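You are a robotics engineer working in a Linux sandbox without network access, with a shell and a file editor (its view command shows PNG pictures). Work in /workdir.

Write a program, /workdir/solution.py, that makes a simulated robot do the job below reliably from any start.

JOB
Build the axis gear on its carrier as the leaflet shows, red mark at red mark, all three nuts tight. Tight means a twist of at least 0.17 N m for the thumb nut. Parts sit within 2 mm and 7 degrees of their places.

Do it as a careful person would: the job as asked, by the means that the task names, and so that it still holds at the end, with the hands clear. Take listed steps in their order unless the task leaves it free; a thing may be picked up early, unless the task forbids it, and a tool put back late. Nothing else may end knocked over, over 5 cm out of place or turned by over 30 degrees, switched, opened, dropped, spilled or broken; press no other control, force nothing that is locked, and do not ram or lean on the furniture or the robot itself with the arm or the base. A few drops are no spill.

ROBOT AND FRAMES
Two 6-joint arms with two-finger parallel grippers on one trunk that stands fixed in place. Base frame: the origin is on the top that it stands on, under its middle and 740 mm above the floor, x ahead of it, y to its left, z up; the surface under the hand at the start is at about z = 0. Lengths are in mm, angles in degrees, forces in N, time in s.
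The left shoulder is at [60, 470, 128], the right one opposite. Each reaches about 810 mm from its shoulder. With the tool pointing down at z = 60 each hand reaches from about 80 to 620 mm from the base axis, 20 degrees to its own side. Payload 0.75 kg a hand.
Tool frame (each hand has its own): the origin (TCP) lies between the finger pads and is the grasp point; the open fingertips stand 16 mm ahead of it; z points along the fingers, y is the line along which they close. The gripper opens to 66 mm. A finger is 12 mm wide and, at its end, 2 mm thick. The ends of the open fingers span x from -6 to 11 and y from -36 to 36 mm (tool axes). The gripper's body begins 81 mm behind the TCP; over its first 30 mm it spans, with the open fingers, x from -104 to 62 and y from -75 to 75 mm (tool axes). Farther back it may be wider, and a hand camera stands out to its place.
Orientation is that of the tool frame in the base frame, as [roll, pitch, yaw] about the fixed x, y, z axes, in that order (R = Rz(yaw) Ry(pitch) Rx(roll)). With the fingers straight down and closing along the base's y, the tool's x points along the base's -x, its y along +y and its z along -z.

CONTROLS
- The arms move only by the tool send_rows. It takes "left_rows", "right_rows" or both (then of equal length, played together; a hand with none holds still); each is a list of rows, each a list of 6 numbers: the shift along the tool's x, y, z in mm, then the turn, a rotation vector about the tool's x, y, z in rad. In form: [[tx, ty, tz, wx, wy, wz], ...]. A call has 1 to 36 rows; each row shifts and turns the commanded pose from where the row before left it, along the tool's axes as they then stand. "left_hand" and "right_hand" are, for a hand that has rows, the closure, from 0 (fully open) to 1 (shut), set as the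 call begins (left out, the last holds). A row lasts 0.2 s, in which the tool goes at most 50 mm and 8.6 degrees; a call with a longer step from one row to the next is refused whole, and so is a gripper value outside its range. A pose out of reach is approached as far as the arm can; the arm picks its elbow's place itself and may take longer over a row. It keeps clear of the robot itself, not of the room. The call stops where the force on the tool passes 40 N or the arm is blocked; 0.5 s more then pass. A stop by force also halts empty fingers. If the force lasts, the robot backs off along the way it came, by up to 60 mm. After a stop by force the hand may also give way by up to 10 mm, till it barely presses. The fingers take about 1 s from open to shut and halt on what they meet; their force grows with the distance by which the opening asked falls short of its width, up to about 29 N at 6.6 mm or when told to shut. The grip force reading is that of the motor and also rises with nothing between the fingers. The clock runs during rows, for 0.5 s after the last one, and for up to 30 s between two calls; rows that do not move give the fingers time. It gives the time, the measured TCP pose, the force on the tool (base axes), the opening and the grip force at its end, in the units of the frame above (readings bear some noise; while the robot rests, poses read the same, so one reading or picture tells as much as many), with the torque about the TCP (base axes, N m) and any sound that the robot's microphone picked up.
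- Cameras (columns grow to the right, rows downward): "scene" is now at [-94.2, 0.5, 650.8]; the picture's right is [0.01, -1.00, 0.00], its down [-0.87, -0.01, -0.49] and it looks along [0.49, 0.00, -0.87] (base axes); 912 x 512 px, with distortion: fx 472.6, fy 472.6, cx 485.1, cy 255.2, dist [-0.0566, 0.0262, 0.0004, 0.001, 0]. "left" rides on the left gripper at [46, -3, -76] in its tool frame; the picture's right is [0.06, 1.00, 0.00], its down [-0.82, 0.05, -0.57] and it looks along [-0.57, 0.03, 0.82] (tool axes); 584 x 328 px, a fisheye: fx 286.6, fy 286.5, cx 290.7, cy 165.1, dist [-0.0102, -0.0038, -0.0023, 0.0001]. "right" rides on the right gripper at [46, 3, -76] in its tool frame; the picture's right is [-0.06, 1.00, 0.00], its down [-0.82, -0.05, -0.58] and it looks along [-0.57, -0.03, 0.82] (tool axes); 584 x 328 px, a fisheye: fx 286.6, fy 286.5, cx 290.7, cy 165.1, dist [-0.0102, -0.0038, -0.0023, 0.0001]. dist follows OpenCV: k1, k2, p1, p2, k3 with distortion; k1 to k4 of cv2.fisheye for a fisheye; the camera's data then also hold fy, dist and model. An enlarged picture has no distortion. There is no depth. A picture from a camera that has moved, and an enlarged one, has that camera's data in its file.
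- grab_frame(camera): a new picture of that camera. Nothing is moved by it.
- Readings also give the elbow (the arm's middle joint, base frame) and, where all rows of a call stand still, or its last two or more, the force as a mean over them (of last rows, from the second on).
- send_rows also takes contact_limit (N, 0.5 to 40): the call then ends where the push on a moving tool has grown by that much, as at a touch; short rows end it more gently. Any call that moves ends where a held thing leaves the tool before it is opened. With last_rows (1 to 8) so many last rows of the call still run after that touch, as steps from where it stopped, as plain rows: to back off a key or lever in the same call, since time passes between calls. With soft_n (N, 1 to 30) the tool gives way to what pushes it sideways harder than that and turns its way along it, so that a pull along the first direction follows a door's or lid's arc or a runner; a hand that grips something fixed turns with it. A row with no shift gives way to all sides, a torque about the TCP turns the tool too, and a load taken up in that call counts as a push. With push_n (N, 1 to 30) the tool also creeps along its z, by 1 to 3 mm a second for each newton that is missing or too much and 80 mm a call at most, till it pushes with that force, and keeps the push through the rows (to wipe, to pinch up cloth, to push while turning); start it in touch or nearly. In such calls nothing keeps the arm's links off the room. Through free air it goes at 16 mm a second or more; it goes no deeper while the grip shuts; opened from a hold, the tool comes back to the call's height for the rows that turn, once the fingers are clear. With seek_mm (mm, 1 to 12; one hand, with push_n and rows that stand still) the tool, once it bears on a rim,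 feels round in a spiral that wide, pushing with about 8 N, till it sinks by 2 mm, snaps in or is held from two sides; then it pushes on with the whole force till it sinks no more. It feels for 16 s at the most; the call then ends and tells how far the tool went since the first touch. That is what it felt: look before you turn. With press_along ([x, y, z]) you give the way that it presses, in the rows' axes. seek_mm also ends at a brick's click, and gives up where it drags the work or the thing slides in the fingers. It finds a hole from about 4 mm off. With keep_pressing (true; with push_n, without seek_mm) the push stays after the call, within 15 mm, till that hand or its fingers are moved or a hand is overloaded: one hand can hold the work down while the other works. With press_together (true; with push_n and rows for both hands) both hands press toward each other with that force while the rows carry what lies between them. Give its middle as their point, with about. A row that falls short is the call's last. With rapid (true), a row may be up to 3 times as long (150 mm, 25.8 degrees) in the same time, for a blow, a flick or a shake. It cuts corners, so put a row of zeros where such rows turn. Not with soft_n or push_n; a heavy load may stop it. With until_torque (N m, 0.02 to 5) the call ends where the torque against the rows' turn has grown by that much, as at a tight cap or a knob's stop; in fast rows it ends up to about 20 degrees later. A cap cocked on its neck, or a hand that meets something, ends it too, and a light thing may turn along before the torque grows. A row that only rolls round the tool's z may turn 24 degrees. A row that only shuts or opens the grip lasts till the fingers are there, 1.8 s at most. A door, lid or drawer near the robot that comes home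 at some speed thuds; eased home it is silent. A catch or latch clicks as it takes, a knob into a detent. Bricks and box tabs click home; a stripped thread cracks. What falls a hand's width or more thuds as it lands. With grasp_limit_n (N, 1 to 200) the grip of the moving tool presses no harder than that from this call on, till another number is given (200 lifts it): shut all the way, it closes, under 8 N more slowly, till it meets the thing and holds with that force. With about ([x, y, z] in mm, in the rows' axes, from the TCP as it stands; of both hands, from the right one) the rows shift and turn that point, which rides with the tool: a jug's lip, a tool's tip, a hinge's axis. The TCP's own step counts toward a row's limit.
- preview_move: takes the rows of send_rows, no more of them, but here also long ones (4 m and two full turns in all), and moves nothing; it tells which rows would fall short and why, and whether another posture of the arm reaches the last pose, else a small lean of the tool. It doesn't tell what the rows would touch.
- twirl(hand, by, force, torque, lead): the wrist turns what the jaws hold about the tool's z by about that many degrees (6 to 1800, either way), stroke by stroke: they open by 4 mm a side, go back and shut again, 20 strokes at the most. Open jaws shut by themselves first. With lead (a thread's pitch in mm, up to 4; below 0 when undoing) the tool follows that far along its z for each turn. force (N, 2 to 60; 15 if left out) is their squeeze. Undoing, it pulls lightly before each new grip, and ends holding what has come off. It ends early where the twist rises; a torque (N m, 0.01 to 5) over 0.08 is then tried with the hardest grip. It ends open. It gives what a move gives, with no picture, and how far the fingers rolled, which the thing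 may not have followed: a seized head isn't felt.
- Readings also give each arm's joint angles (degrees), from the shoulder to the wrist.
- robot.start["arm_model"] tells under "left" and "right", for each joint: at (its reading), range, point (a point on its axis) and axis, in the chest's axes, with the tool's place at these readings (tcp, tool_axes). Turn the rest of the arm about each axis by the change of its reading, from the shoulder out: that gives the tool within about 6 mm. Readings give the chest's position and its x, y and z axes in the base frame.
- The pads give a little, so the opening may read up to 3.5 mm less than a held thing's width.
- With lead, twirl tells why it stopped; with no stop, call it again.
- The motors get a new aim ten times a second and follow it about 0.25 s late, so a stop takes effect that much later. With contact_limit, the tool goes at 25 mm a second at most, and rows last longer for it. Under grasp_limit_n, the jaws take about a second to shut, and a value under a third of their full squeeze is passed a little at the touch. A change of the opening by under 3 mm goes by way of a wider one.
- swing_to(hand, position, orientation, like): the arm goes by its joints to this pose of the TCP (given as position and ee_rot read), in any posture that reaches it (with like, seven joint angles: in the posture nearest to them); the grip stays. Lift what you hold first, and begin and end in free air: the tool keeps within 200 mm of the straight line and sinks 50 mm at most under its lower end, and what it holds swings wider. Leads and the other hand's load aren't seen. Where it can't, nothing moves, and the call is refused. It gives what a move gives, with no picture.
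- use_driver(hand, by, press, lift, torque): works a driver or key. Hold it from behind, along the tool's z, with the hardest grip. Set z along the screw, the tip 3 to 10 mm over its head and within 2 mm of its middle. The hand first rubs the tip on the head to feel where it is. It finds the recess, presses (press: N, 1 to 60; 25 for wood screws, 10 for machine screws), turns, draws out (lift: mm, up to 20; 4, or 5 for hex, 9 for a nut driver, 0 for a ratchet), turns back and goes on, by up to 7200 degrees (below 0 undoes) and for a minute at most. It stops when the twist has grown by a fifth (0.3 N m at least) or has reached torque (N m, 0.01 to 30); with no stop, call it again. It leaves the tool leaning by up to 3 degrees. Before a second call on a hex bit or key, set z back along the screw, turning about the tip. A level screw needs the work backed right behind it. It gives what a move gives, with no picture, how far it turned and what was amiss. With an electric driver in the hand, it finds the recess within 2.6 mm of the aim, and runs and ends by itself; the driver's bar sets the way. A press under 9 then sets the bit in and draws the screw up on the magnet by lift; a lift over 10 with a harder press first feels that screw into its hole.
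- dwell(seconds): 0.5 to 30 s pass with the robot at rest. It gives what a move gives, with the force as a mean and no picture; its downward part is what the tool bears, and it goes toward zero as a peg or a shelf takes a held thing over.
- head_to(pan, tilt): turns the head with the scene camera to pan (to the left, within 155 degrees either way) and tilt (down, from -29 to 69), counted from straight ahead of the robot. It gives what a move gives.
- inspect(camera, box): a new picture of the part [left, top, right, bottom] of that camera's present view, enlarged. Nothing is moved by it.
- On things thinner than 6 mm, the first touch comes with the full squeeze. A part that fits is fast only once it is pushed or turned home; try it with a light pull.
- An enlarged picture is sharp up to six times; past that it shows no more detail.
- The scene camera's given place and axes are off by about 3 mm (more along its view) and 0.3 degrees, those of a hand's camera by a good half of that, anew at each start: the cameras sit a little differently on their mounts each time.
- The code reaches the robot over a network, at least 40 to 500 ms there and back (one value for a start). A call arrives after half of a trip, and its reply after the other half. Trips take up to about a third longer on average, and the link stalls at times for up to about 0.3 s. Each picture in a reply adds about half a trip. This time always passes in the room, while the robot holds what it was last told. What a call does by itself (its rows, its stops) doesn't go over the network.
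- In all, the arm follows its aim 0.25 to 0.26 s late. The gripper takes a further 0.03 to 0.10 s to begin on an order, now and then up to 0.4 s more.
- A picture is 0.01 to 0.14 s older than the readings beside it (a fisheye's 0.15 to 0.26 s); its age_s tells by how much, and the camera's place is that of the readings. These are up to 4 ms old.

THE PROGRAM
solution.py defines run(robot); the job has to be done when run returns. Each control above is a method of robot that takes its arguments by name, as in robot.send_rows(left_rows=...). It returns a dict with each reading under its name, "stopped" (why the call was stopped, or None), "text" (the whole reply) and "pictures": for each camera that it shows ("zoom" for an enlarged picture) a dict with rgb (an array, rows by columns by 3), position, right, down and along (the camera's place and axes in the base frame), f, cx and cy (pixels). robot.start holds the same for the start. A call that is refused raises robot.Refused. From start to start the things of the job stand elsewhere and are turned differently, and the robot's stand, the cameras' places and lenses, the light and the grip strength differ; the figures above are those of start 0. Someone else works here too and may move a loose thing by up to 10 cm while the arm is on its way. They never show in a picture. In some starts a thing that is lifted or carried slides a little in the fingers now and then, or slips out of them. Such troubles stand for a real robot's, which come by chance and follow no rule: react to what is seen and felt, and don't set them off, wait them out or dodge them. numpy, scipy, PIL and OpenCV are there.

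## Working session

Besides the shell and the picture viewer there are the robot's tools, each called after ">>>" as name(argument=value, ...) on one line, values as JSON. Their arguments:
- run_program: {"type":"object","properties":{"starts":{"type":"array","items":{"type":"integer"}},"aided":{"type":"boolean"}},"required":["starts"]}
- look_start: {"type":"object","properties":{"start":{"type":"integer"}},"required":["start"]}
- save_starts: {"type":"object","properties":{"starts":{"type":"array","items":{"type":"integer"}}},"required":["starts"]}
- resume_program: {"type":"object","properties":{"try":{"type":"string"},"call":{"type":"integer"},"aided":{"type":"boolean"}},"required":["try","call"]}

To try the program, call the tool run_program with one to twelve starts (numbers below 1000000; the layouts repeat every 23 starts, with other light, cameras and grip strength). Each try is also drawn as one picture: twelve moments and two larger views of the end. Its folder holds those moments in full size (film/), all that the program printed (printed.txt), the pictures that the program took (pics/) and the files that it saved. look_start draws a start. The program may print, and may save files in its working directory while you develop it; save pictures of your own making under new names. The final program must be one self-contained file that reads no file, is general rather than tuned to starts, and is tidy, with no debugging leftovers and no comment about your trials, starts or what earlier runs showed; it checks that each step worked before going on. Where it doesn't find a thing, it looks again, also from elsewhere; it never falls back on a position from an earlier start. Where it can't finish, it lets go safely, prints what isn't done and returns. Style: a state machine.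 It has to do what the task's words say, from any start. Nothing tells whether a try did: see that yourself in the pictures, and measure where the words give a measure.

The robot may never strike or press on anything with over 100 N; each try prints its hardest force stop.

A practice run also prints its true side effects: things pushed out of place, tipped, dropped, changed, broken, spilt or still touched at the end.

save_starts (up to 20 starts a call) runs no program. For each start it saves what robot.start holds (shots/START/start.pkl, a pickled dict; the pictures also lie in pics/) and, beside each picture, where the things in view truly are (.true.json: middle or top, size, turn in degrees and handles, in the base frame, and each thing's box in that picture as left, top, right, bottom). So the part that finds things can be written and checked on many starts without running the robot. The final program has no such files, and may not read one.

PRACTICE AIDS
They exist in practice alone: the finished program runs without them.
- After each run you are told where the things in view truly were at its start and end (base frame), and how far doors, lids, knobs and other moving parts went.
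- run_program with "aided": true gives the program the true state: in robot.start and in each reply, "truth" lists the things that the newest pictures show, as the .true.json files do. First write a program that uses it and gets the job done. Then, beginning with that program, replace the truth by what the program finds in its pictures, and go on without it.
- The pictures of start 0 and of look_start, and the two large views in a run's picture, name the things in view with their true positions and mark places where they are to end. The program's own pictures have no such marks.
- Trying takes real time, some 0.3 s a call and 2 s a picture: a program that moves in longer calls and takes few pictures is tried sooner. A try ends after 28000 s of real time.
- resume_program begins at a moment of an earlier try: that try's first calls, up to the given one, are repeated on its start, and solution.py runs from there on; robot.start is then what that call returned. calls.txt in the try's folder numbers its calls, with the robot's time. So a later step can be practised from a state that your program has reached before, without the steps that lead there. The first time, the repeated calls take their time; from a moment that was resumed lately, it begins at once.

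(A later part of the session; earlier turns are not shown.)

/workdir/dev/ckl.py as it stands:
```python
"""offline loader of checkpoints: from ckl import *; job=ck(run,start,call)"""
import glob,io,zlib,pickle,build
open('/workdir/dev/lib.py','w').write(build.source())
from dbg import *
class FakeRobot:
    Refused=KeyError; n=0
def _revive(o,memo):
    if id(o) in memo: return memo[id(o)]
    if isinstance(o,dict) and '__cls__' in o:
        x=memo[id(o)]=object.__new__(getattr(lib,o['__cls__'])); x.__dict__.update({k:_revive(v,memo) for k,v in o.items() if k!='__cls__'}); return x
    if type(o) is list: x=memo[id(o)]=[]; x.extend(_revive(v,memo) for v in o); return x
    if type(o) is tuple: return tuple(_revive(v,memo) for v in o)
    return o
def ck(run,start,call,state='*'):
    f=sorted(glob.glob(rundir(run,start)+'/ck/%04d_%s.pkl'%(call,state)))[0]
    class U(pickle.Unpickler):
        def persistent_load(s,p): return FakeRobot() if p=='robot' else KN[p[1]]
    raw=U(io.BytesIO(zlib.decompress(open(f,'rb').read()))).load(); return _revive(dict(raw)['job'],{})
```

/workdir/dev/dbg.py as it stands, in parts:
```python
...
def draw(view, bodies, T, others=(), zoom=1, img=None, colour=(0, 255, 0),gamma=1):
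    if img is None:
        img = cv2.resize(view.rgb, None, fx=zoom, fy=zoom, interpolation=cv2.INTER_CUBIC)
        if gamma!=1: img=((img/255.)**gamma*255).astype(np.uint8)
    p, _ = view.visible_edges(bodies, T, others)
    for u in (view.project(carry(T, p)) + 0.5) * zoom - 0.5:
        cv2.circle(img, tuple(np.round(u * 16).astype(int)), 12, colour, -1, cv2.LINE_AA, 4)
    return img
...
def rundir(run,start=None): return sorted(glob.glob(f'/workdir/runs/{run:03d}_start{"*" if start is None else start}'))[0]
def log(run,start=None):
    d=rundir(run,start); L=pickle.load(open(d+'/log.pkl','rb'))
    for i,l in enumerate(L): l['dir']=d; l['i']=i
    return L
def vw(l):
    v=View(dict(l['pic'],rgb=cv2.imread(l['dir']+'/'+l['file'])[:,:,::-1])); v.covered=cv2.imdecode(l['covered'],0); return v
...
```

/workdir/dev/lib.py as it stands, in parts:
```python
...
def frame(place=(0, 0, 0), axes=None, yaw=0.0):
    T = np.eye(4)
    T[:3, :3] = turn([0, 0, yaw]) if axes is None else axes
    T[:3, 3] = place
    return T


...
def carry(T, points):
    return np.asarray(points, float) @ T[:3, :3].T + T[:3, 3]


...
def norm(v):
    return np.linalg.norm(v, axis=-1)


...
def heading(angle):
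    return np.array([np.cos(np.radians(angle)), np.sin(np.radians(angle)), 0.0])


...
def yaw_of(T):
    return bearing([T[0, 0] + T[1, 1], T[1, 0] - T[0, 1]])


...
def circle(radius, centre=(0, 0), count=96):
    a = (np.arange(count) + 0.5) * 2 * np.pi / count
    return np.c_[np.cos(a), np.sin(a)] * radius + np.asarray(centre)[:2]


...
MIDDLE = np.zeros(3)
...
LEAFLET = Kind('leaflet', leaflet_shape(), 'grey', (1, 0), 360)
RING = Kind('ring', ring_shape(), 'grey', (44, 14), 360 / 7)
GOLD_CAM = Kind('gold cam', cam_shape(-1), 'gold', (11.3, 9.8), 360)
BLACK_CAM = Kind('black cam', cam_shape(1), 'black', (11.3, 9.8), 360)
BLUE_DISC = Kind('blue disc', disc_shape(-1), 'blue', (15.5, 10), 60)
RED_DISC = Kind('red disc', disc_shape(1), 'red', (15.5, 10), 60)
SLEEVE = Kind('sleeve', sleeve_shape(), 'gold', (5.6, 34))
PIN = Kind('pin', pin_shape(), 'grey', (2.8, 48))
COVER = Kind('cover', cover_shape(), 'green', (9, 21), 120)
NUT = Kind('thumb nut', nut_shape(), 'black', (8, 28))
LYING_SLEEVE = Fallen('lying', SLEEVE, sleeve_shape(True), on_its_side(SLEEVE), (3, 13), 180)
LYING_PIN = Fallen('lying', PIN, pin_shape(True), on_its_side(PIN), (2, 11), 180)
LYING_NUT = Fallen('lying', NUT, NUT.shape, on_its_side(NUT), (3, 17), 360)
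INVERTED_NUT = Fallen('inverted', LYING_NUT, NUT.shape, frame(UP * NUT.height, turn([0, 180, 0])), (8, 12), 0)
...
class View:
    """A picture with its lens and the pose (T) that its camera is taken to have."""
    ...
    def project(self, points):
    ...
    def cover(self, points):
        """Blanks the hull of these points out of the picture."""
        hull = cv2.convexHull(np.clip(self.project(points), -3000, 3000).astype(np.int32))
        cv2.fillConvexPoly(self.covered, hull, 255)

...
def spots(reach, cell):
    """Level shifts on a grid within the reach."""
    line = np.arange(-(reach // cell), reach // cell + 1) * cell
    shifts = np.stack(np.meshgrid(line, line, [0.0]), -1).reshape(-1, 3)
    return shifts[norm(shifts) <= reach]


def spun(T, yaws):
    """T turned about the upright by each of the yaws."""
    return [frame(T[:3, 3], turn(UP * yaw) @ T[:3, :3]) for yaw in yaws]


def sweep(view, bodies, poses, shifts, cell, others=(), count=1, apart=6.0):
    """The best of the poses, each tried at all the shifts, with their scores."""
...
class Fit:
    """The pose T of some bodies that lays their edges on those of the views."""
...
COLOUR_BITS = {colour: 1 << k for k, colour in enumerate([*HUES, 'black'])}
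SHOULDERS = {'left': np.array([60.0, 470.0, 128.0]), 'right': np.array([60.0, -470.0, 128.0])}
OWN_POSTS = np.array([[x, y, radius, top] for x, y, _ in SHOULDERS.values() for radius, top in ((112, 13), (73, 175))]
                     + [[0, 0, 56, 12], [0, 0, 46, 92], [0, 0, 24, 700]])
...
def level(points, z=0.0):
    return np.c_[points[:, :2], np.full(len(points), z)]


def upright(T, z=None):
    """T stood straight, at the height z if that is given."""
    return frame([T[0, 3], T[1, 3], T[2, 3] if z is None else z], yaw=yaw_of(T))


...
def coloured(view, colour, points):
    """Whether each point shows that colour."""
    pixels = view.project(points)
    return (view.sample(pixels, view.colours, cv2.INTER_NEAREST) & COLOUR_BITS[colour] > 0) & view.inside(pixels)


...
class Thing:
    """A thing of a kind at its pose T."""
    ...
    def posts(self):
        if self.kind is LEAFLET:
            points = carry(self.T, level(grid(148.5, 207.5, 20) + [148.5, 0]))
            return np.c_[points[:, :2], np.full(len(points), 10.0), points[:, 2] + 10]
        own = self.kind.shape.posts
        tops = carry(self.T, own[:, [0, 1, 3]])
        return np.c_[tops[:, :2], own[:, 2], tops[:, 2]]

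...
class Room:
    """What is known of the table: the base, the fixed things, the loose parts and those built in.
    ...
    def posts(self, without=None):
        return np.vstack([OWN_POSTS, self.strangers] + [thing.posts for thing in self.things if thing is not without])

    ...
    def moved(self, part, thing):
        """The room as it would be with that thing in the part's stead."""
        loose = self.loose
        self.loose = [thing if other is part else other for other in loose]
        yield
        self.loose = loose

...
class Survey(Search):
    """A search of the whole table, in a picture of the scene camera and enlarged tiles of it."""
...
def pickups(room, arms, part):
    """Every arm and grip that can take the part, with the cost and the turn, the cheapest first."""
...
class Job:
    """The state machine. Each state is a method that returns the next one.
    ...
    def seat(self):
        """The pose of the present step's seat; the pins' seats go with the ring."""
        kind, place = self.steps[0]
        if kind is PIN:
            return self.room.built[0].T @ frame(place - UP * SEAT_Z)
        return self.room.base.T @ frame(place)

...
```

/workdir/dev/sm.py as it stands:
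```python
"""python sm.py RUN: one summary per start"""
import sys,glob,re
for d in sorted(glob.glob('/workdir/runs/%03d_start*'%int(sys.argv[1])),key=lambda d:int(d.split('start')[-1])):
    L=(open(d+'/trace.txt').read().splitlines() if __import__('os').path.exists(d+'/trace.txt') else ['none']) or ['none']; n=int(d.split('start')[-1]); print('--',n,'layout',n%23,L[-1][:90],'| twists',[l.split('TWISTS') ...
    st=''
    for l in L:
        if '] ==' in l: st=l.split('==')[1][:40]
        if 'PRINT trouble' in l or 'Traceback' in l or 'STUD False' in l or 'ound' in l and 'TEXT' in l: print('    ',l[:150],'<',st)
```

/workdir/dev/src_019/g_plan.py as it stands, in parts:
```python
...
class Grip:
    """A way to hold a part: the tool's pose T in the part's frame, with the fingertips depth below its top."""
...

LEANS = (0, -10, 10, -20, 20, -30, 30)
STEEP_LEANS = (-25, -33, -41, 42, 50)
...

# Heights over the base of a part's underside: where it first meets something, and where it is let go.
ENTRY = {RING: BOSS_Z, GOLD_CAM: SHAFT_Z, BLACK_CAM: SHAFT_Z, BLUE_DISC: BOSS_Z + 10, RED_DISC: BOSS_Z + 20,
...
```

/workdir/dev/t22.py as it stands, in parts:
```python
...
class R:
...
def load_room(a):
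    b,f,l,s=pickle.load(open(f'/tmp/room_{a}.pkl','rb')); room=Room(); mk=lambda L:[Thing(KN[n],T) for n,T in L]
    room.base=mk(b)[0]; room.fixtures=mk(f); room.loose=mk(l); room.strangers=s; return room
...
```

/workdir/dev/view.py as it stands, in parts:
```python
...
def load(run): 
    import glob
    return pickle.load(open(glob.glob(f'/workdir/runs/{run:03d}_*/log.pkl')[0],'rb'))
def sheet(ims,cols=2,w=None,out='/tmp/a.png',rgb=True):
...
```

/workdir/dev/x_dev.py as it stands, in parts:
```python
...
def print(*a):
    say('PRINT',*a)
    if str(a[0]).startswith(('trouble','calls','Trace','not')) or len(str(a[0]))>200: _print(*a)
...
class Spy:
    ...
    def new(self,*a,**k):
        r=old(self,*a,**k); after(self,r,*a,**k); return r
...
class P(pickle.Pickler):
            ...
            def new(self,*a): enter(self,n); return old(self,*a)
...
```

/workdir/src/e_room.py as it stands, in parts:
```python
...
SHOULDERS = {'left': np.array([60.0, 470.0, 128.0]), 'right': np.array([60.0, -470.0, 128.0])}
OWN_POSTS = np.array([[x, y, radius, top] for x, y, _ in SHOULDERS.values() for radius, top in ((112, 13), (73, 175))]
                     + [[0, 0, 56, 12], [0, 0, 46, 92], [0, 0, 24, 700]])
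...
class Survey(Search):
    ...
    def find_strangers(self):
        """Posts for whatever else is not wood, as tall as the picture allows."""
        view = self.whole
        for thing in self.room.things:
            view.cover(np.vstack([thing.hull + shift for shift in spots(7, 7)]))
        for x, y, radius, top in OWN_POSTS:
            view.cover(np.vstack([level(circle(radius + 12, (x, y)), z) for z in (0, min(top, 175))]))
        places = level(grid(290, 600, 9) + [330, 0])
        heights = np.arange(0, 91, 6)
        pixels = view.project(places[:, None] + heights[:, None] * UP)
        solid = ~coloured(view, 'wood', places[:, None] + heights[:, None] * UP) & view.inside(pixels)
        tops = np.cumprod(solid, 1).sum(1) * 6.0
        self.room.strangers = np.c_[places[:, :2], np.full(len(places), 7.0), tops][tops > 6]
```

```bash
cd /workdir; python dev/sm.py 20 | cut -c1-200; grep -n "FOUND\|== \|PRINT" runs/020_start120/trace.txt | tail -60 | cut -c1-260 | head -40
```

```text
-- 115 layout 0 [530 916] PRINT calls 530 real 1219 s left 0 | twists ['[0.21]', '[0.23]', '[0.14]', '[0.13 0.19 0.21]'] relays 1
     [502 870] PRINT trouble: the thumb nut is not between the fingers <  tighten thumb nut
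     [506 874] PRINT trouble: the thumb nut sits badly <  check thumb nut
-- 117 layout 2 [539 920] PRINT calls 539 real 1245 s left 0 | twists ['[0.29]', '[0.22]', '[0.22]'] relays 2
     [69 104] PRINT trouble: the gold cam is not where it was <  approach gold cam left lean 20 cost 6.0
-- 120 layout 5 [259 436] PRINT calls 259 real 860 s left 16 | twists [] relays 0
     [108 185] PRINT trouble: the black cam is not where it was <  approach black cam left lean -20 cost 8
     [124 190] PRINT trouble: no black cam can be taken <  choose black cam
     [139 218] PRINT trouble: no black cam can be taken <  choose black cam
     [154 246] PRINT trouble: no black cam can be taken <  choose black cam
     [169 272] PRINT trouble: no black cam can be taken <  choose black cam
     [184 298] PRINT trouble: no black cam can be taken <  choose black cam
     [199 325] PRINT trouble: no black cam can be taken <  choose black cam
     [214 353] PRINT trouble: no black cam can be taken <  choose black cam
     [229 380] PRINT trouble: no black cam can be taken <  choose black cam
     [244 409] PRINT trouble: no black cam can be taken <  choose black cam
-- 122 layout 7 [606 887] PRINT calls 606 real 1397 s left 5 | twists [] relays 0
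     [54 82] PRINT trouble: the left arm was stopped: stopped in row 9 (left hand): the held thing left the tool; the commanded pose is now the measured on <  bring ring
     [96 155] PRINT trouble: the left arm was stopped: stopped in row 12 (left hand): the held thing left the tool; the commanded pose is now the measured  <  bring gold cam
     [334 531] PRINT trouble: the left arm was stopped: stopped in row 11 (left hand): the held thing left the tool; the commanded pose is now the measured <  bring pin
     [373 592] PRINT trouble: no pin can be taken <  choose pin
     [401 625] PRINT trouble: no pin can be taken <  choose pin
     [423 651] PRINT trouble: no pin can be taken <  choose pin
     [445 678] PRINT trouble: no pin can be taken <  choose pin
     [467 705] PRINT trouble: no pin can be taken <  choose pin
     [489 734] PRINT trouble: no pin can be taken <  choose pin
     [517 770] PRINT trouble: no pin can be taken <  choose pin
     [539 799] PRINT trouble: no pin can be taken <  choose pin
     [561 828] PRINT trouble: no pin can be taken <  choose pin
     [583 856] PRINT trouble: no pin can be taken <  choose pin
-- 124 layout 9 [548 887] PRINT calls 548 real 1187 s left 0 | twists ['[0.28]', '[0.3]', '[0.34]'] relays 2
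-- 127 layout 12 [518 870] PRINT calls 518 real 1237 s left 0 | twists ['[0.21]', '[0.19 0.17 0.2 ]', '[0.25]'] relays 1
-- 128 layout 13 [574 1160] PRINT calls 574 real 1439 s left 0 | twists ['[0.32]', '[0.25]', '[0.29]'] relays 2
     [74 144] PRINT trouble: the ring sits badly <  check ring
     [127 248] PRINT trouble: the blue disc is not where it was <  approach blue disc left lean 10 cost 9.
-- 129 layout 14 [501 934] PRINT calls 501 real 1212 s left 0 | twists ['[0.31]', '[0.26]', '[0.27]'] relays 0
     [126 218] PRINT trouble: the red disc is not where it was <  approach red disc left lean 10 cost 7.9
275:[139 218] == search black cam
276:[139 218] == choose black cam
277:[139 218] PRINT trouble: no black cam can be taken
278:[139 218] == recover black cam
280:[140 244] == survey black cam
328:[154 246]   FOUND red disc 461 351 0 s0.93 | thumb nut 134 -313 0 s0.81 | cover 549 -283 0 s0.81 | sleeve 404 -354 0 s0.79 | thumb nut 446 -296 0 s0.79 | sleeve 445 -179 0 s0.77 | sleeve 156 -33 0 s0.75 | black cam 137 389 0 s0.74 | pin 449 -353 0 s0.73 | 
329:[154 246] == calibrate black cam
330:[154 246] == search black cam
331:[154 246] == choose black cam
332:[154 246] PRINT trouble: no black cam can be taken
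333:[154 246] == recover black cam
335:[155 271] == survey black cam
384:[169 272]   FOUND red disc 461 351 0 s0.93 | thumb nut 134 -313 0 s0.81 | cover 549 -283 0 s0.81 | thumb nut 446 -296 0 s0.79 | sleeve 404 -354 0 s0.79 | sleeve 445 -179 0 s0.77 | sleeve 156 -33 0 s0.75 | black cam 137 389 0 s0.73 | pin 449 -353 0 s0.73 | 
385:[169 272] == calibrate black cam
386:[169 272] == search black cam
387:[169 272] == choose black cam
388:[169 272] PRINT trouble: no black cam can be taken
389:[169 272] == recover black cam
391:[170 297] == survey black cam
437:[184 298]   FOUND red disc 461 351 0 s0.93 | cover 549 -283 0 s0.81 | thumb nut 134 -313 0 s0.81 | sleeve 404 -354 0 s0.80 | thumb nut 446 -296 0 s0.79 | sleeve 445 -179 0 s0.77 | sleeve 156 -33 0 s0.75 | black cam 137 389 0 s0.74 | pin 449 -353 0 s0.73 | 
438:[184 298] == calibrate black cam
439:[184 298] == search black cam
440:[184 298] == choose black cam
441:[184 298] PRINT trouble: no black cam can be taken
442:[184 298] == recover black cam
444:[185 324] == survey black cam
491:[199 325]   FOUND red disc 461 351 0 s0.93 | cover 549 -283 0 s0.81 | thumb nut 134 -313 0 s0.81 | thumb nut 446 -296 0 s0.79 | sleeve 404 -354 0 s0.79 | sleeve 445 -179 0 s0.77 | sleeve 156 -33 0 s0.75 | black cam 137 389 0 s0.74 | pin 449 -353 0 s0.73 | 
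492:[199 325] == calibrate black cam
493:[199 325] == search black cam
494:[199 325] == choose black cam
495:[199 325] PRINT trouble: no black cam can be taken
496:[199 325] == recover black cam
498:[200 352] == survey black cam
544:[214 353]   FOUND red disc 461 351 0 s0.93 | thumb nut 134 -313 0 s0.81 | cover 549 -283 0 s0.81 | thumb nut 446 -296 0 s0.80 | sleeve 404 -354 0 s0.79 | sleeve 445 -179 0 s0.77 | sleeve 156 -33 0 s0.74 | black cam 137 389 0 s0.73 | pin 449 -353 0 s0.73 | 
545:[214 353] == calibrate black cam
546:[214 353] == search black cam
547:[214 353] == choose black cam
548:[214 353] PRINT trouble: no black cam can be taken
549:[214 353] == recover black cam
551:[215 379] == survey black cam
```

```bash
cd /workdir; grep -n "FOUND\|== \|PRINT" runs/020_start122/trace.txt | awk '/row 12/{p=1} p' | grep -v "== grasp\|== insert\|== release\|== check\|== choose" | cut -c1-330 | head -60
```

```text
232:[96 155] PRINT trouble: the left arm was stopped: stopped in row 12 (left hand): the held thing left the tool; the commanded pose is now the measured one
233:[96 155] == recover gold cam
235:[97 157] == survey gold cam
308:[114 162]   FOUND blue disc 215 486 0 s0.94 | red disc 378 337 0 s0.93 | black cam 291 241 0 s0.86 | cover 383 -142 0 s0.84 | gold cam 385 429 0 s0.82 | thumb nut 469 -223 0 s0.81 | sleeve 463 -265 0 s0.80 | thumb nut 138 -185 0 s0.79 | thumb nut 325 -350 0 s0.79 | sleeve 143 -79 0 s0.77 | sleeve 136 39 0 s0.77 | pin 375 -61
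309:[114 162] == calibrate gold cam
310:[114 162] == search gold cam
312:[114 162] == approach gold cam left lean -10 cost 2.3  gold cam [385.3  428.76   0.  ]
318:[119 191] == bring gold cam
337:[131 208] == approach blue disc left lean 0 cost 5.3  blue disc [214.74 486.26   0.  ]
343:[136 217] == bring blue disc
363:[149 239] == approach black cam left lean 10 cost 2.5  black cam [290.88 240.58   0.  ]
369:[154 248] == bring black cam
388:[166 264] == approach red disc left lean 0 cost 5.2  red disc [377.51 336.82   0.  ]
395:[172 275] == bring red disc
414:[184 292] == approach sleeve left lean 0 cost 1.3  sleeve [136.31  39.17   0.  ]
420:[189 301] == bring sleeve
441:[203 324] == approach sleeve left lean 0 cost 1.6  sleeve [142.53 -78.67   0.  ]
447:[208 332] == bring sleeve
467:[221 352] == approach sleeve right lean 10 cost 2.7  sleeve [ 462.56 -264.82    0.  ]
474:[228 365] == bring sleeve
494:[241 386] == approach pin left lean 0 cost 1.5  pin [362.99  44.94   0.  ]
500:[247 397] == bring pin
519:[259 414] == approach pin left lean 10 cost 2.2  pin [374.94 -13.     0.  ]
525:[264 421] == bring pin
544:[276 438] == approach pin left lean 20 cost 4.9  pin [375.45 -60.98   0.  ]
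550:[281 446] == bring pin
569:[293 462] == approach pin left lean 0 cost 1.1  pin [132.64 -38.64   0.  ]
576:[299 474] == bring pin
595:[311 493] == approach pin left lean -10 cost 2.0  pin [80.49 17.13  0.  ]
601:[316 502] == bring pin
620:[328 520] == approach pin left lean -10 cost 2.0  pin [ 81.91 -19.5    0.  ]
626:[333 528] == bring pin
628:[334 531] PRINT trouble: the left arm was stopped: stopped in row 11 (left hand): the held thing left the tool; the commanded pose is now the measured one
629:[334 531] == recover pin
631:[335 533] == survey pin
680:[352 539]   FOUND cover 383 -142 0 s0.84 | thumb nut 469 -223 0 s0.81 | thumb nut 138 -185 0 s0.80 | thumb nut 325 -350 0 s0.79 | pin 90 -273 0 s0.70 || rest 
681:[352 539] == calibrate pin
682:[352 539] == search pin
684:[352 539] == approach pin right lean -10 cost 3.9  pin [  89.83 -273.3     0.  ]
692:[359 568] == bring pin
713:[373 592] PRINT trouble: no pin can be taken
714:[373 592] == recover pin
716:[374 593] == survey pin
762:[389 597]   FOUND cover 383 -142 0 s0.84 | thumb nut 469 -223 0 s0.81 | thumb nut 138 -185 0 s0.80 | thumb nut 325 -350 0 s0.79 || rest 
763:[389 597] == calibrate pin
764:[389 597] == search pin
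781:[401 625] PRINT trouble: no pin can be taken
782:[401 625] == recover pin
784:[402 626] == survey pin
827:[417 629]   FOUND cover 383 -142 0 s0.83 | thumb nut 469 -223 0 s0.81 | thumb nut 138 -185 0 s0.80 | thumb nut 325 -350 0 s0.79 || rest 
828:[417 629] == calibrate pin
829:[417 629] == search pin
840:[423 651] PRINT trouble: no pin can be taken
841:[423 651] == recover pin
843:[424 653] == survey pin
888:[439 656]   FOUND cover 383 -142 0 s0.84 | thumb nut 469 -223 0 s0.81 | thumb nut 138 -185 0 s0.80 | thumb nut 325 -350 0 s0.79 || rest 
889:[439 656] == calibrate pin
890:[439 656] == search pin
901:[445 678] PRINT trouble: no pin can be taken
902:[445 678] == recover pin
```

View /workdir/runs/020_start120/film.png

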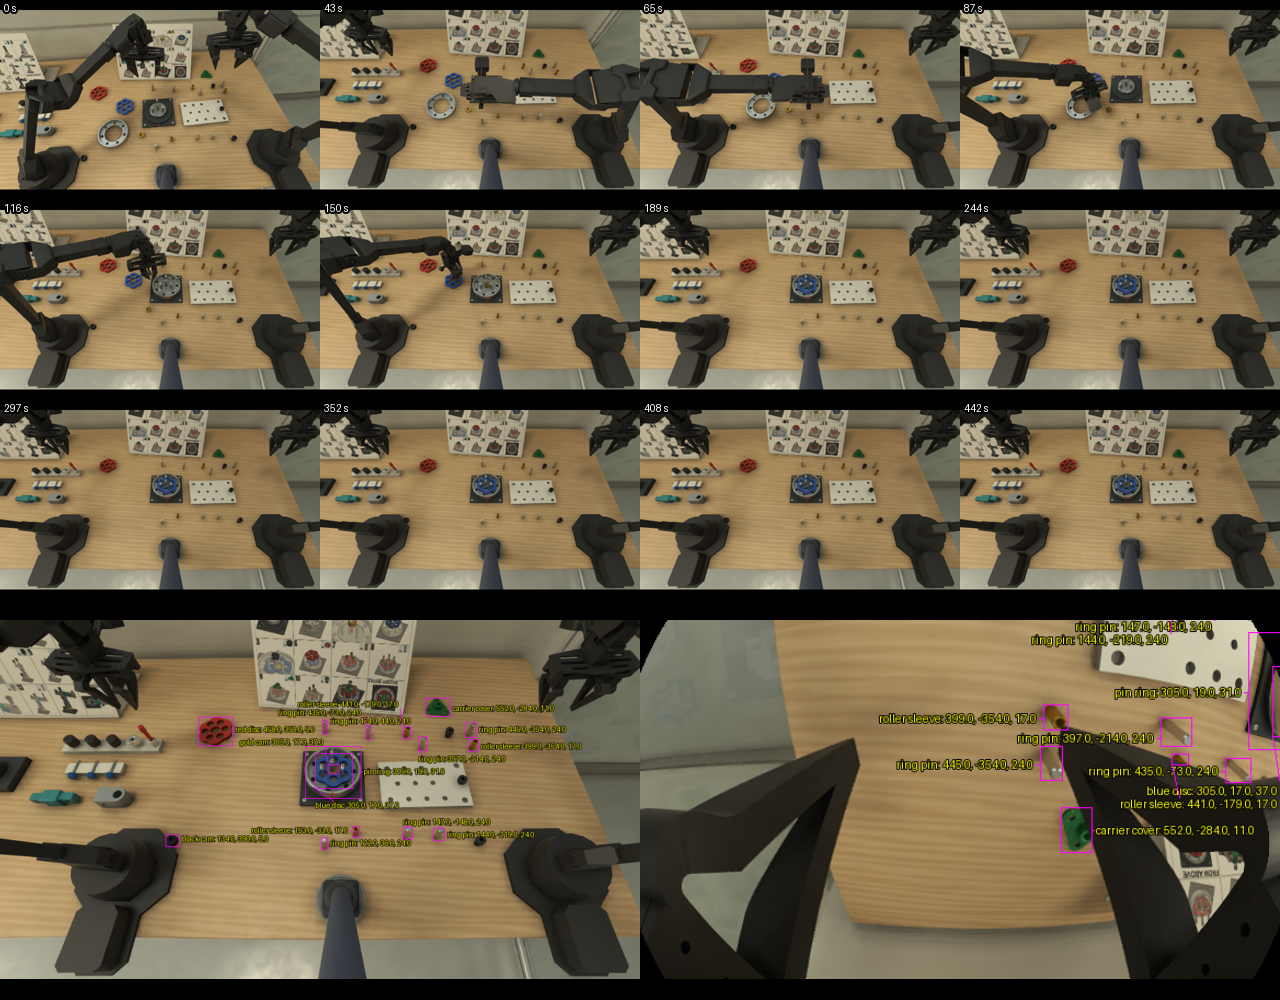

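```bash
cd /workdir/dev; cat > tmp.py <<'EOF'
from ckl import *
ims=[]
for st,pl in ((120,[134,390,0]),(122,[69,-52,0])):
    L=log(20,st); S=[l for l in L if l['tag']=='survey'][-13:]
    best=None
    for l in S[1:]:
        v=vw(l); u=v.project(np.array(pl,float)); d=np.abs(u/v.size-.5).max()
        if best is None or d<best[0]: best=d,v,u
    d,v,u=best; img=v.rgb.copy()
    for x,y,r,top in OWN_POSTS:
        for p in v.project(level(circle(r,(x,y)),min(top,175))): cv2.circle(img,tuple(p.astype(int)),1,(0,255,0),-1)
    ims.append(((img/255.)**.7*255).astype(np.uint8))
L=log(20,122); ids=[l['i'] for l in L if l['tag'].startswith('search')]; print(ids)
sheet(ims,1,912)
EOF
python tmp.py; grep -n -A18 "\[389 597\] == search" ../runs/020_start122/trace.txt | cut -c1-200
```

```text
[133, 134, 135, 136, 150, 151, 165, 166, 180, 181, 195, 196, 210, 211, 212, 213, 227, 228, 242, 243, 257, 258, 272, 273]
764:[389 597] == search pin
765-[392 616]   look 133
766-[392 616]     fit lying pin share 0.25 n 234 [ 0.74  0.35 -0.   -0.    0.   -2.17]
767-[392 616]     fit lying pin share 0.23 n 228 [ 0.36 -0.15 -0.01 -0.    0.   -0.46]
768-[395 619]   look 134
769-[395 619]     fit lying pin share 0.35 n 238 [ 0.06 -0.63  0.03  0.   -0.    5.59]
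770-[395 619]     fit lying pin share 0.35 n 160 [-0.4   0.04 -0.   -0.    0.   -0.28]
771-[395 619]     fit lying pin share 0.41 n 240 [ 0.32  0.58  0.   -0.   -0.    3.72]
772-[398 622]   look 135
773-[398 622]     fit lying pin share 0.47 n 193 [-0.05 -0.8   0.    0.    0.    3.54]
774-[398 622]     fit lying pin share 0.24 n 196 [ 0.18  0.3   0.01 -0.   -0.   -0.04]
775-[398 622]     fit lying pin share 0.58 n 154 [ 1.57  0.12  0.02 -0.   -0.    2.6 ]
776-[401 625]   look 136
777-[401 625]     fit lying pin share 0.28 n 214 [-0.97  0.63  0.03 -0.   -0.   -1.79]
778-[401 625]     fit lying pin share 0.42 n 233 [ 0.6   0.35  0.   -0.   -0.   -0.96]
779-[401 625]     fit lying pin share 0.37 n 235 [-0.74  0.77  0.   -0.   -0.   -4.48]
780-[401 625] == choose pin
781-[401 625] PRINT trouble: no pin can be taken
782-[401 625] == recover pin
```

View /tmp/a.png

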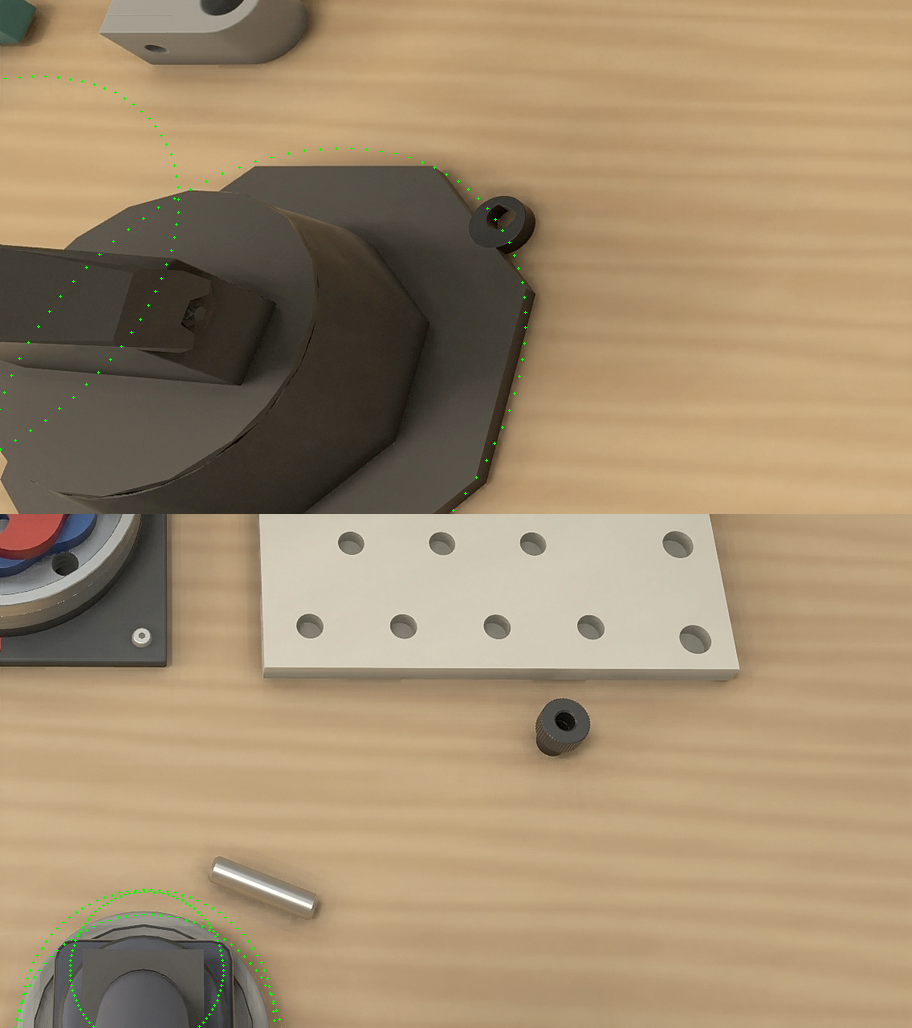

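```bash
cd /workdir/dev; cat > t33.py <<'EOF'
from ckl import *
def pics(run,start,first):
    d=rundir(run,start); out=[]
    for k in range(first,first+13):
        f=glob.glob(d+'/pics/%03d_*.png'%k)[0]; j=json.load(open(f[:-3]+'json')); j['rgb']=cv2.imread(f)[:,:,::-1]; out.append(View(j))
    return out
def cases():
    yield 'x',pics(15,4,128),[(385,-423),(444,-443)]
    yield 'd2',[vw(l) for l in log(15,2) if l['tag'].startswith('after')][:13],[(189,239),(357,-349),(390,-146)]
    yield 'd5',[vw(l) for l in log(15,5) if l['tag'].startswith('after')][:13],[(140,-336),(316,276),(164,147)]
    yield '122',[vw(l) for l in log(20,122) if l['tag']=='survey'][-13:],[(69,-52)]
if __name__=='__main__':
  ims=[]
  for name,V,places in cases():
    room=Room(); S=Survey(room,V[0],V[1:])
    for p in places:
        P=np.array([*p,6.]); v=min(S.views,key=lambda v:np.abs(v.project(P)/v.size-.5).max()); u=v.project(P).astype(int)
        crop=lambda im:cv2.resize(cv2.getRectSubPix(im,(150,150),(float(u[0]),float(u[1]))),(300,300),interpolation=cv2.INTER_CUBIC)
        g=((v.colours&COLOUR_BITS['grey'])>0); w=((v.colours&COLOUR_BITS['wood'])>0)
        m=np.dstack([g*255,w*120,(~g&~w)*255]).astype(np.uint8)
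        img=v.rgb.copy()
        for kind in (LYING_PIN,):
            r=sweep(v,kind.body,spun(frame([*p,0]),range(0,180,3)),spots(10,1),1)
            fit=Fit([v],kind.body,r[0][1],[3,3,.3,.1,.1,8],widths=(1.5,.7)); T=upright(fit.T,0)
            sc=sweep(v,kind.body,[T],spots(0,1),1)[0][0]
            print(name,p,'sweep %.2f share %.2f score %.2f face %.2f'%(r[0][0],fit.share,sc,coloured(v,'grey',carry(T,kind.face)).mean()),T[:2,3],yaw_of(T))
            img=draw(v,kind.body,T,img=img)
        ims+=[crop(v.rgb),crop(m),crop(img)]
  sheet(ims,6,250)
EOF
python t33.py
```

```text
x (385, -423) sweep 0.52 share 0.53 score 0.52 face 1.00 [ 387.71 -423.4 ] 160.75495622239544
x (444, -443) sweep 0.44 share 0.49 score 0.47 face 0.75 [ 444.04 -443.  ] 160.577138011586
d2 (189, 239) sweep 0.57 share 0.61 score 0.59 face 1.00 [188.43 237.3 ] 166.1939791061714
d2 (357, -349) sweep 0.43 share 0.33 score 0.42 face 0.00 [ 358.82 -341.88] 49.05420067224964
d2 (390, -146) sweep 0.32 share 0.27 score 0.30 face 0.00 [ 396.17 -137.05] 73.46936646781174
d5 (140, -336) sweep 0.58 share 0.56 score 0.56 face 1.00 [ 139.99 -335.85] 9.740518083242092
d5 (316, 276) sweep 0.49 share 0.49 score 0.49 face 1.00 [315.5 276.4] 55.452408879119005
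d5 (164, 147) sweep 0.48 share 0.47 score 0.47 face 0.00 [170.75 150.54] 20.102708022133534
122 (69, -52) sweep 0.39 share 0.50 score 0.40 face 0.50 [ 66.05 -48.62] 68.21347964120227
```

View /tmp/a.png

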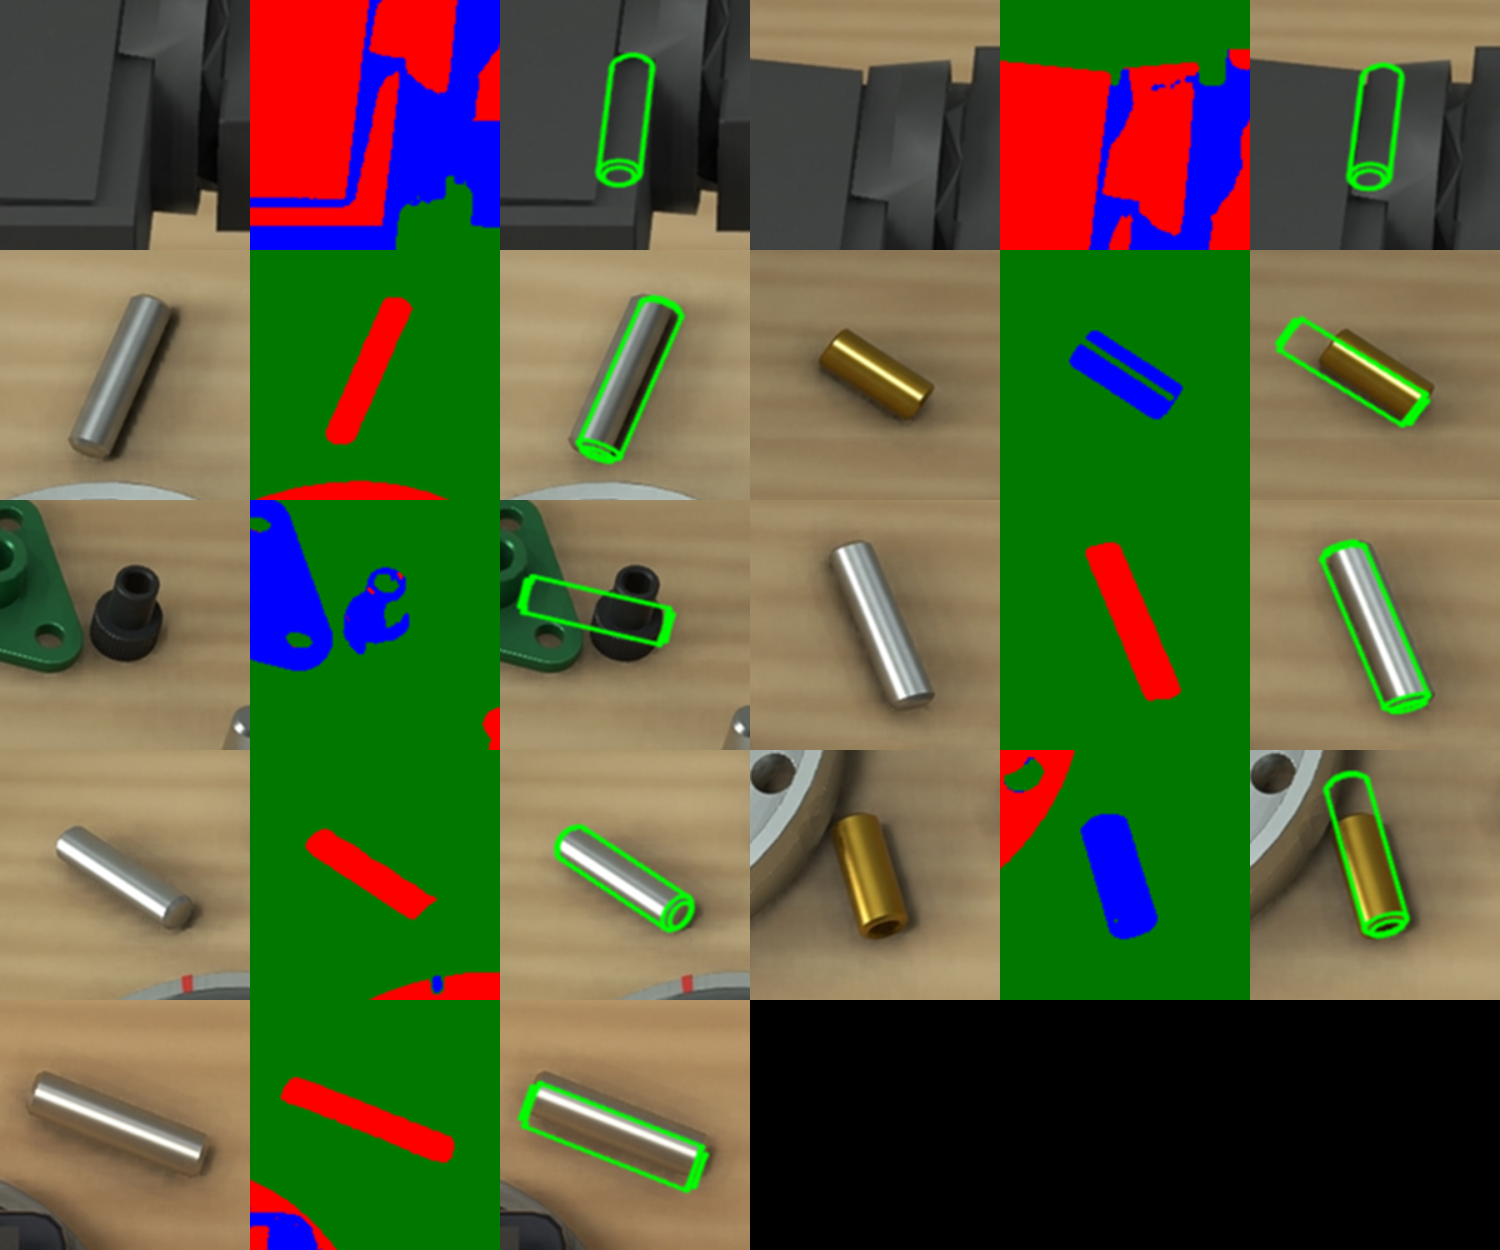

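```bash
cd /workdir/dev; cat > tmp.py <<'EOF'
from ckl import *
def back(v,u,z):
    r=least_squares(lambda p:v.project(np.array([*p,z]))-u,[100,300]); return r.x
L=log(20,120); S=[l for l in L if l['tag']=='survey'][-13:]; pl=[134,390,0]
v=min((vw(l) for l in S[1:]),key=lambda v:np.abs(v.project(np.array(pl,float))/v.size-.5).max())
for z in (0,6,10,14):
    print(z,[ (back(v,np.array(u),z)-[60,470]).round(0).tolist() for u in [(255,167),(437,167),(527,290),(535,293),(481,478),(487,483),(428,322),(396,440)]])
img=cv2.resize(v.rgb[150:330,400:600],None,fx=5,fy=5,interpolation=cv2.INTER_CUBIC); img=((img/255.)**.55*255).astype(np.uint8)
cv2.imwrite('/tmp/a.png',img[:,:,::-1]); print(v.T[:3,3])
EOF
python tmp.py; cat t23.py
```

```text
0 [[107.0, 49.0], [108.0, -38.0], [47.0, -98.0], [45.0, -102.0], [-37.0, -100.0], [-39.0, -103.0], [32.0, -56.0], [-21.0, -58.0]]
6 [[105.0, 44.0], [105.0, -42.0], [45.0, -101.0], [44.0, -105.0], [-38.0, -103.0], [-41.0, -106.0], [30.0, -60.0], [-22.0, -61.0]]
10 [[103.0, 41.0], [104.0, -45.0], [44.0, -103.0], [42.0, -107.0], [-39.0, -105.0], [-41.0, -108.0], [29.0, -63.0], [-23.0, -64.0]]
14 [[102.0, 38.0], [102.0, -48.0], [43.0, -106.0], [41.0, -110.0], [-40.0, -108.0], [-42.0, -111.0], [28.0, -65.0], [-24.0, -67.0]]
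[-89.93   1.02 648.59]
from t22 import *
job=Job(R()); job.room=room=load_room('d5')
for arm in job.arms: arm.wall=620 if arm.side=='right' else 900; arm.aim=arm.solve(parking(arm))
job.steps=job.steps[-3:]; seat=job.seat()
for kind in [FALLEN[int(a)] for a in sys.argv[1:]]:
  res=[]
  for p in ([157,116],[120,155],[400,-150],[150,-250],[420,150],[250,-330],[300,300],[130,0],[450,-50]):
    row=''
    for yaw in range(0,360,45) if kind.period else [0]:
        if yaw>=kind.period>0: break
        part=Thing(kind,frame([*p,0],yaw=yaw)); keep=room.loose; room.loose=[t for t in keep if norm(t.place-part.place)>70]+[part]
        t=time.time(); plan=plan_carry(room,job.arms,part,seat); room.loose=keep
        row+=' %s(%.0fs)'%('%.0f'%plan.cost+'=+'[plan.rest.kind is not kind] if plan else '--',time.time()-t)
    print(kind.name,p,row,flush=True)
```

View /tmp/a.png

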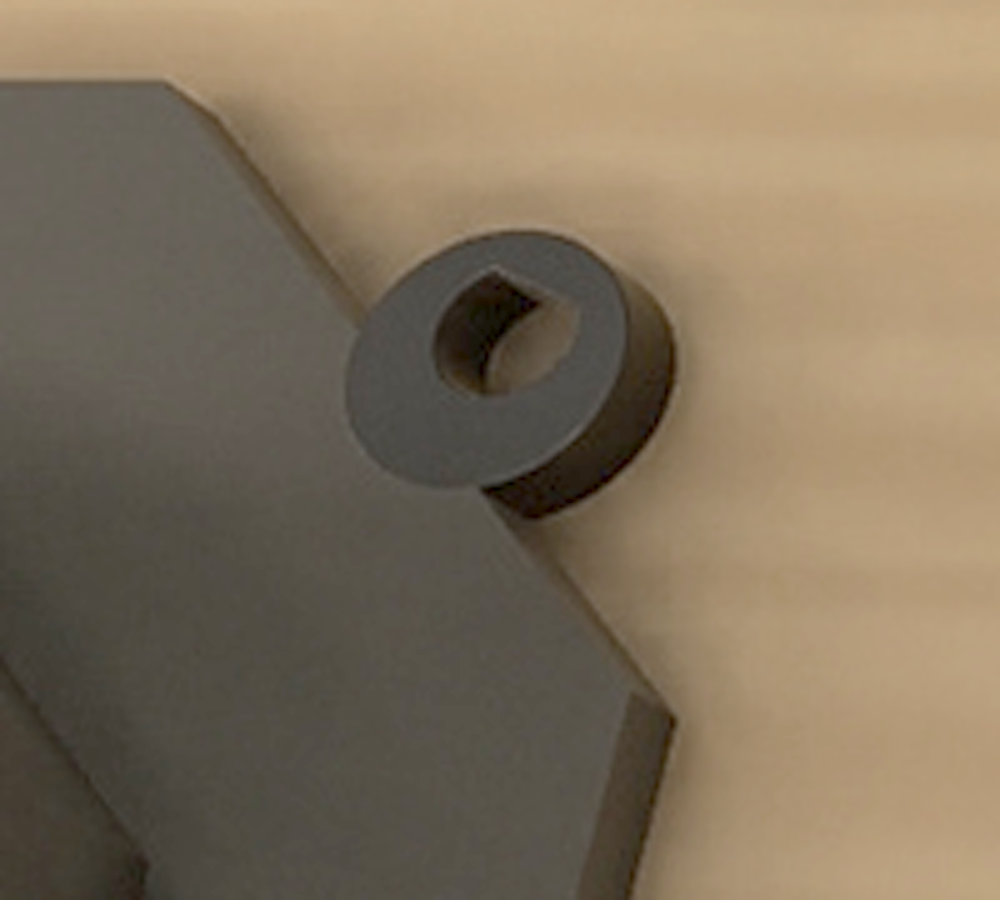

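```bash
cd /workdir/dev; cat > t34.py <<'EOF'
"""Monte Carlo: displaced / fallen parts, is there a pickup?  python t34.py mode rooms..."""
from t22 import *
import collections
mode=sys.argv[1]; rng=np.random.default_rng(1); tot=collections.Counter(); bad=collections.defaultdict(list)
HARD=np.array([[60,470,70,0],[60,-470,70,0],[0,0,52,0]])
for a in sys.argv[2:]:
    job=Job(R()); job.room=room=load_room(a)
    for arm in job.arms: arm.wall=620 if arm.side=='right' else 900
    while job.steps:
        kind=job.steps[0][0]; seat=job.seat()
        part=min((t for t in room.loose if t.kind is kind),key=lambda t:norm(t.place-seat[:3,3]))
        for n in range(3 if kind in (PIN,SLEEVE,NUT) else 6):
            k=kind; r=rng.uniform(45,100)
            if mode=='fall':
                k={PIN:LYING_PIN,SLEEVE:LYING_SLEEVE,NUT:[INVERTED_NUT,LYING_NUT][n%2]}.get(kind,kind); r=rng.uniform(0,50)
            for _ in range(30):
                P=part.place*[1,1,0]+heading(rng.uniform(0,360))*r; new=Thing(k,frame(P,yaw=rng.uniform(0,360)))
                others=np.vstack([HARD,room.strangers[room.strangers[:,3]>12]]+[t.posts[t.posts[:,3]<60+100*(t.kind is not LEAFLET)] for t in room.things if t is not part])
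                q=new.posts; gap=(norm(q[:,None,:2]-others[:,:2])-q[:,2:3]-others[:,2]).min()
                if gap>(1 if mode=='fall' else 6) and P[0]>0 and -560<P[1] and min(norm(P-s) for s in SHOULDERS.values())<660: break
            else: continue
            with room.moved(part,new):
                ok=bool(pickups(room,job.arms,new)) if len(sys.argv[1])<5 else 0
            tot[k.name]+=1
            if not ok: bad[k.name].append('%s:%.0f,%.0f(g%.0f)'%(a,*P[:2],gap))
        room.loose.remove(part); part.T=seat; room.built.append(part); job.steps.pop(0)
for k in tot: print(k,'%d/%d'%(len(bad[k]),tot[k]),' '.join(bad[k]))
EOF
(python t34.py move 0 1 2 3 4 5 6 7 8 9 10 11 > /tmp/m1.txt 2>&1 & python t34.py fall 0 1 2 3 4 5 6 7 8 9 10 11 > /tmp/m2.txt 2>&1; wait); cat /tmp/m1.txt; echo; cat /tmp/m2.txt
```

```text
ring 0/72 
gold cam 1/72 11:588,131(g10)
blue disc 0/72 
black cam 4/72 3:572,159(g13) 5:45,354(g34) 5:130,401(g15) 5:117,391(g14)
red disc 0/72 
sleeve 0/108 
pin 0/252 
cover 0/72 
thumb nut 0/108 

ring 0/72 
gold cam 0/72 
blue disc 0/72 
black cam 3/72 5:90,357(g34) 5:71,359(g29) 5:110,376(g23)
red disc 0/72 
lying sleeve 4/108 3:403,-219(g5) 6:393,-245(g4) 8:402,-35(g3) 11:369,-197(g7)
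lying pin 8/252 1:216,-276(g5) 2:61,6(g3) 3:371,-199(g10) 4:46,48(g7) 7:97,-5(g7) 7:93,-18(g35) 8:213,18(g7) 10:257,-135(g3)
cover 0/72 
inverted thumb nut 0/69 
lying thumb nut 0/34 
```

```bash
cd /workdir; python - <<'EOF'
p='/workdir/src/e_room.py'; s=open(p).read()
s=s.replace("for radius, top in ((112, 13), (73, 175))]","for radius, top in ((103, 5), (71, 175))]")
s=s.replace("view.cover(np.vstack([level(circle(radius + 12, (x, y)), z)","view.cover(np.vstack([level(circle(1.1 * radius + 10, (x, y)), z)")
open(p,'w').write(s)
p='/workdir/src/g_plan.py'; s=open(p).read()
old=s[s.index('LEANS = (0,'):s.index('# Heights over the base')]
new='''def rod_grips(kind, width, depth, along):
    """Grips for a lying rod: steep ones that can stand it up, and others that only move it."""
    return ([Grip(kind, width, width + 13, depth, heading(0) * along, 180 * (lean > 0), lean) for lean in STEEP_LEANS]
            + [Grip(kind, width, width + 8, depth - 2, heading(0) * x, yaw, lean)
               for x in {0, along * 1.8} for yaw in (0, 180) for lean in LEANS[:7]]
            + [Grip(kind, kind.part.height, kind.part.height + 10, depth - 1, MIDDLE, yaw, lean)
               for yaw in (90, 270) for lean in LEANS[:7]])


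LEANS = (0, -10, 10, -20, 20, -30, 30, -40, 40)
STEEP_LEANS = (-25, -33, -41, 42, 50)
GRIPS = {
    RING: [Grip(RING, 5, 14, 9.5, heading(a) * 65, a + side, lean)
           for a in range(0, 360, 20) for side in (-90, 90) for lean in LEANS[:5]],
    SLEEVE: [Grip(SLEEVE, 13.9, 25, 14, lean=lean, pad=4) for lean in LEANS],
    PIN: [Grip(PIN, 11.9, 23, 15, lean=lean, pad=4) for lean in LEANS],
    COVER: [Grip(COVER, 22, 34, 12, yaw=yaw, lean=lean) for yaw in range(0, 120, 20) for lean in LEANS],
    NUT: [Grip(NUT, 21.8, 33, 10, lean=lean, pad=4) for lean in LEANS],
    **{cam: [Grip(cam, 25.6, 37, 7.5, yaw=yaw, lean=lean) for yaw in range(0, 360, 30) for lean in LEANS]
       for cam in (GOLD_CAM, BLACK_CAM)},
    **{disc: [Grip(disc, 31, 42, 7.5, heading(0) * 14, yaw, lean) for yaw in (0, 180) for lean in LEANS[:7]]
       for disc in (BLUE_DISC, RED_DISC)},
    LYING_SLEEVE: rod_grips(LYING_SLEEVE, 13.9, 12, 6),
    LYING_PIN: rod_grips(LYING_PIN, 11.9, 10.5, 9),
    LYING_NUT: rod_grips(LYING_NUT, 21.8, 18, 8),
    INVERTED_NUT: [Grip(INVERTED_NUT, 13.9, 30, 13, lean=lean) for lean in STEEP_LEANS + LEANS[:3]]}

'''
s=s.replace(old,new)
open(p,'w').write(s)
EOF
cd dev; python build.py; (python t34.py move 0 1 2 3 4 5 6 7 8 9 10 11 > /tmp/m1.txt 2>&1 & python t34.py fall 0 1 2 3 4 5 6 7 8 9 10 11 > /tmp/m2.txt 2>&1; wait); cat /tmp/m1.txt; echo; cat /tmp/m2.txt
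```

```text
1827 lines
ring 0/72 
gold cam 1/72 11:588,131(g10)
blue disc 0/72 
black cam 3/72 3:572,159(g13) 5:130,401(g15) 5:117,391(g14)
red disc 0/72 
sleeve 0/108 
pin 0/252 
cover 0/72 
thumb nut 0/108 

ring 0/72 
gold cam 0/72 
blue disc 0/72 
black cam 0/72 
red disc 0/72 
lying sleeve 0/108 
lying pin 0/252 
cover 0/72 
inverted thumb nut 0/69 
lying thumb nut 0/34 
```

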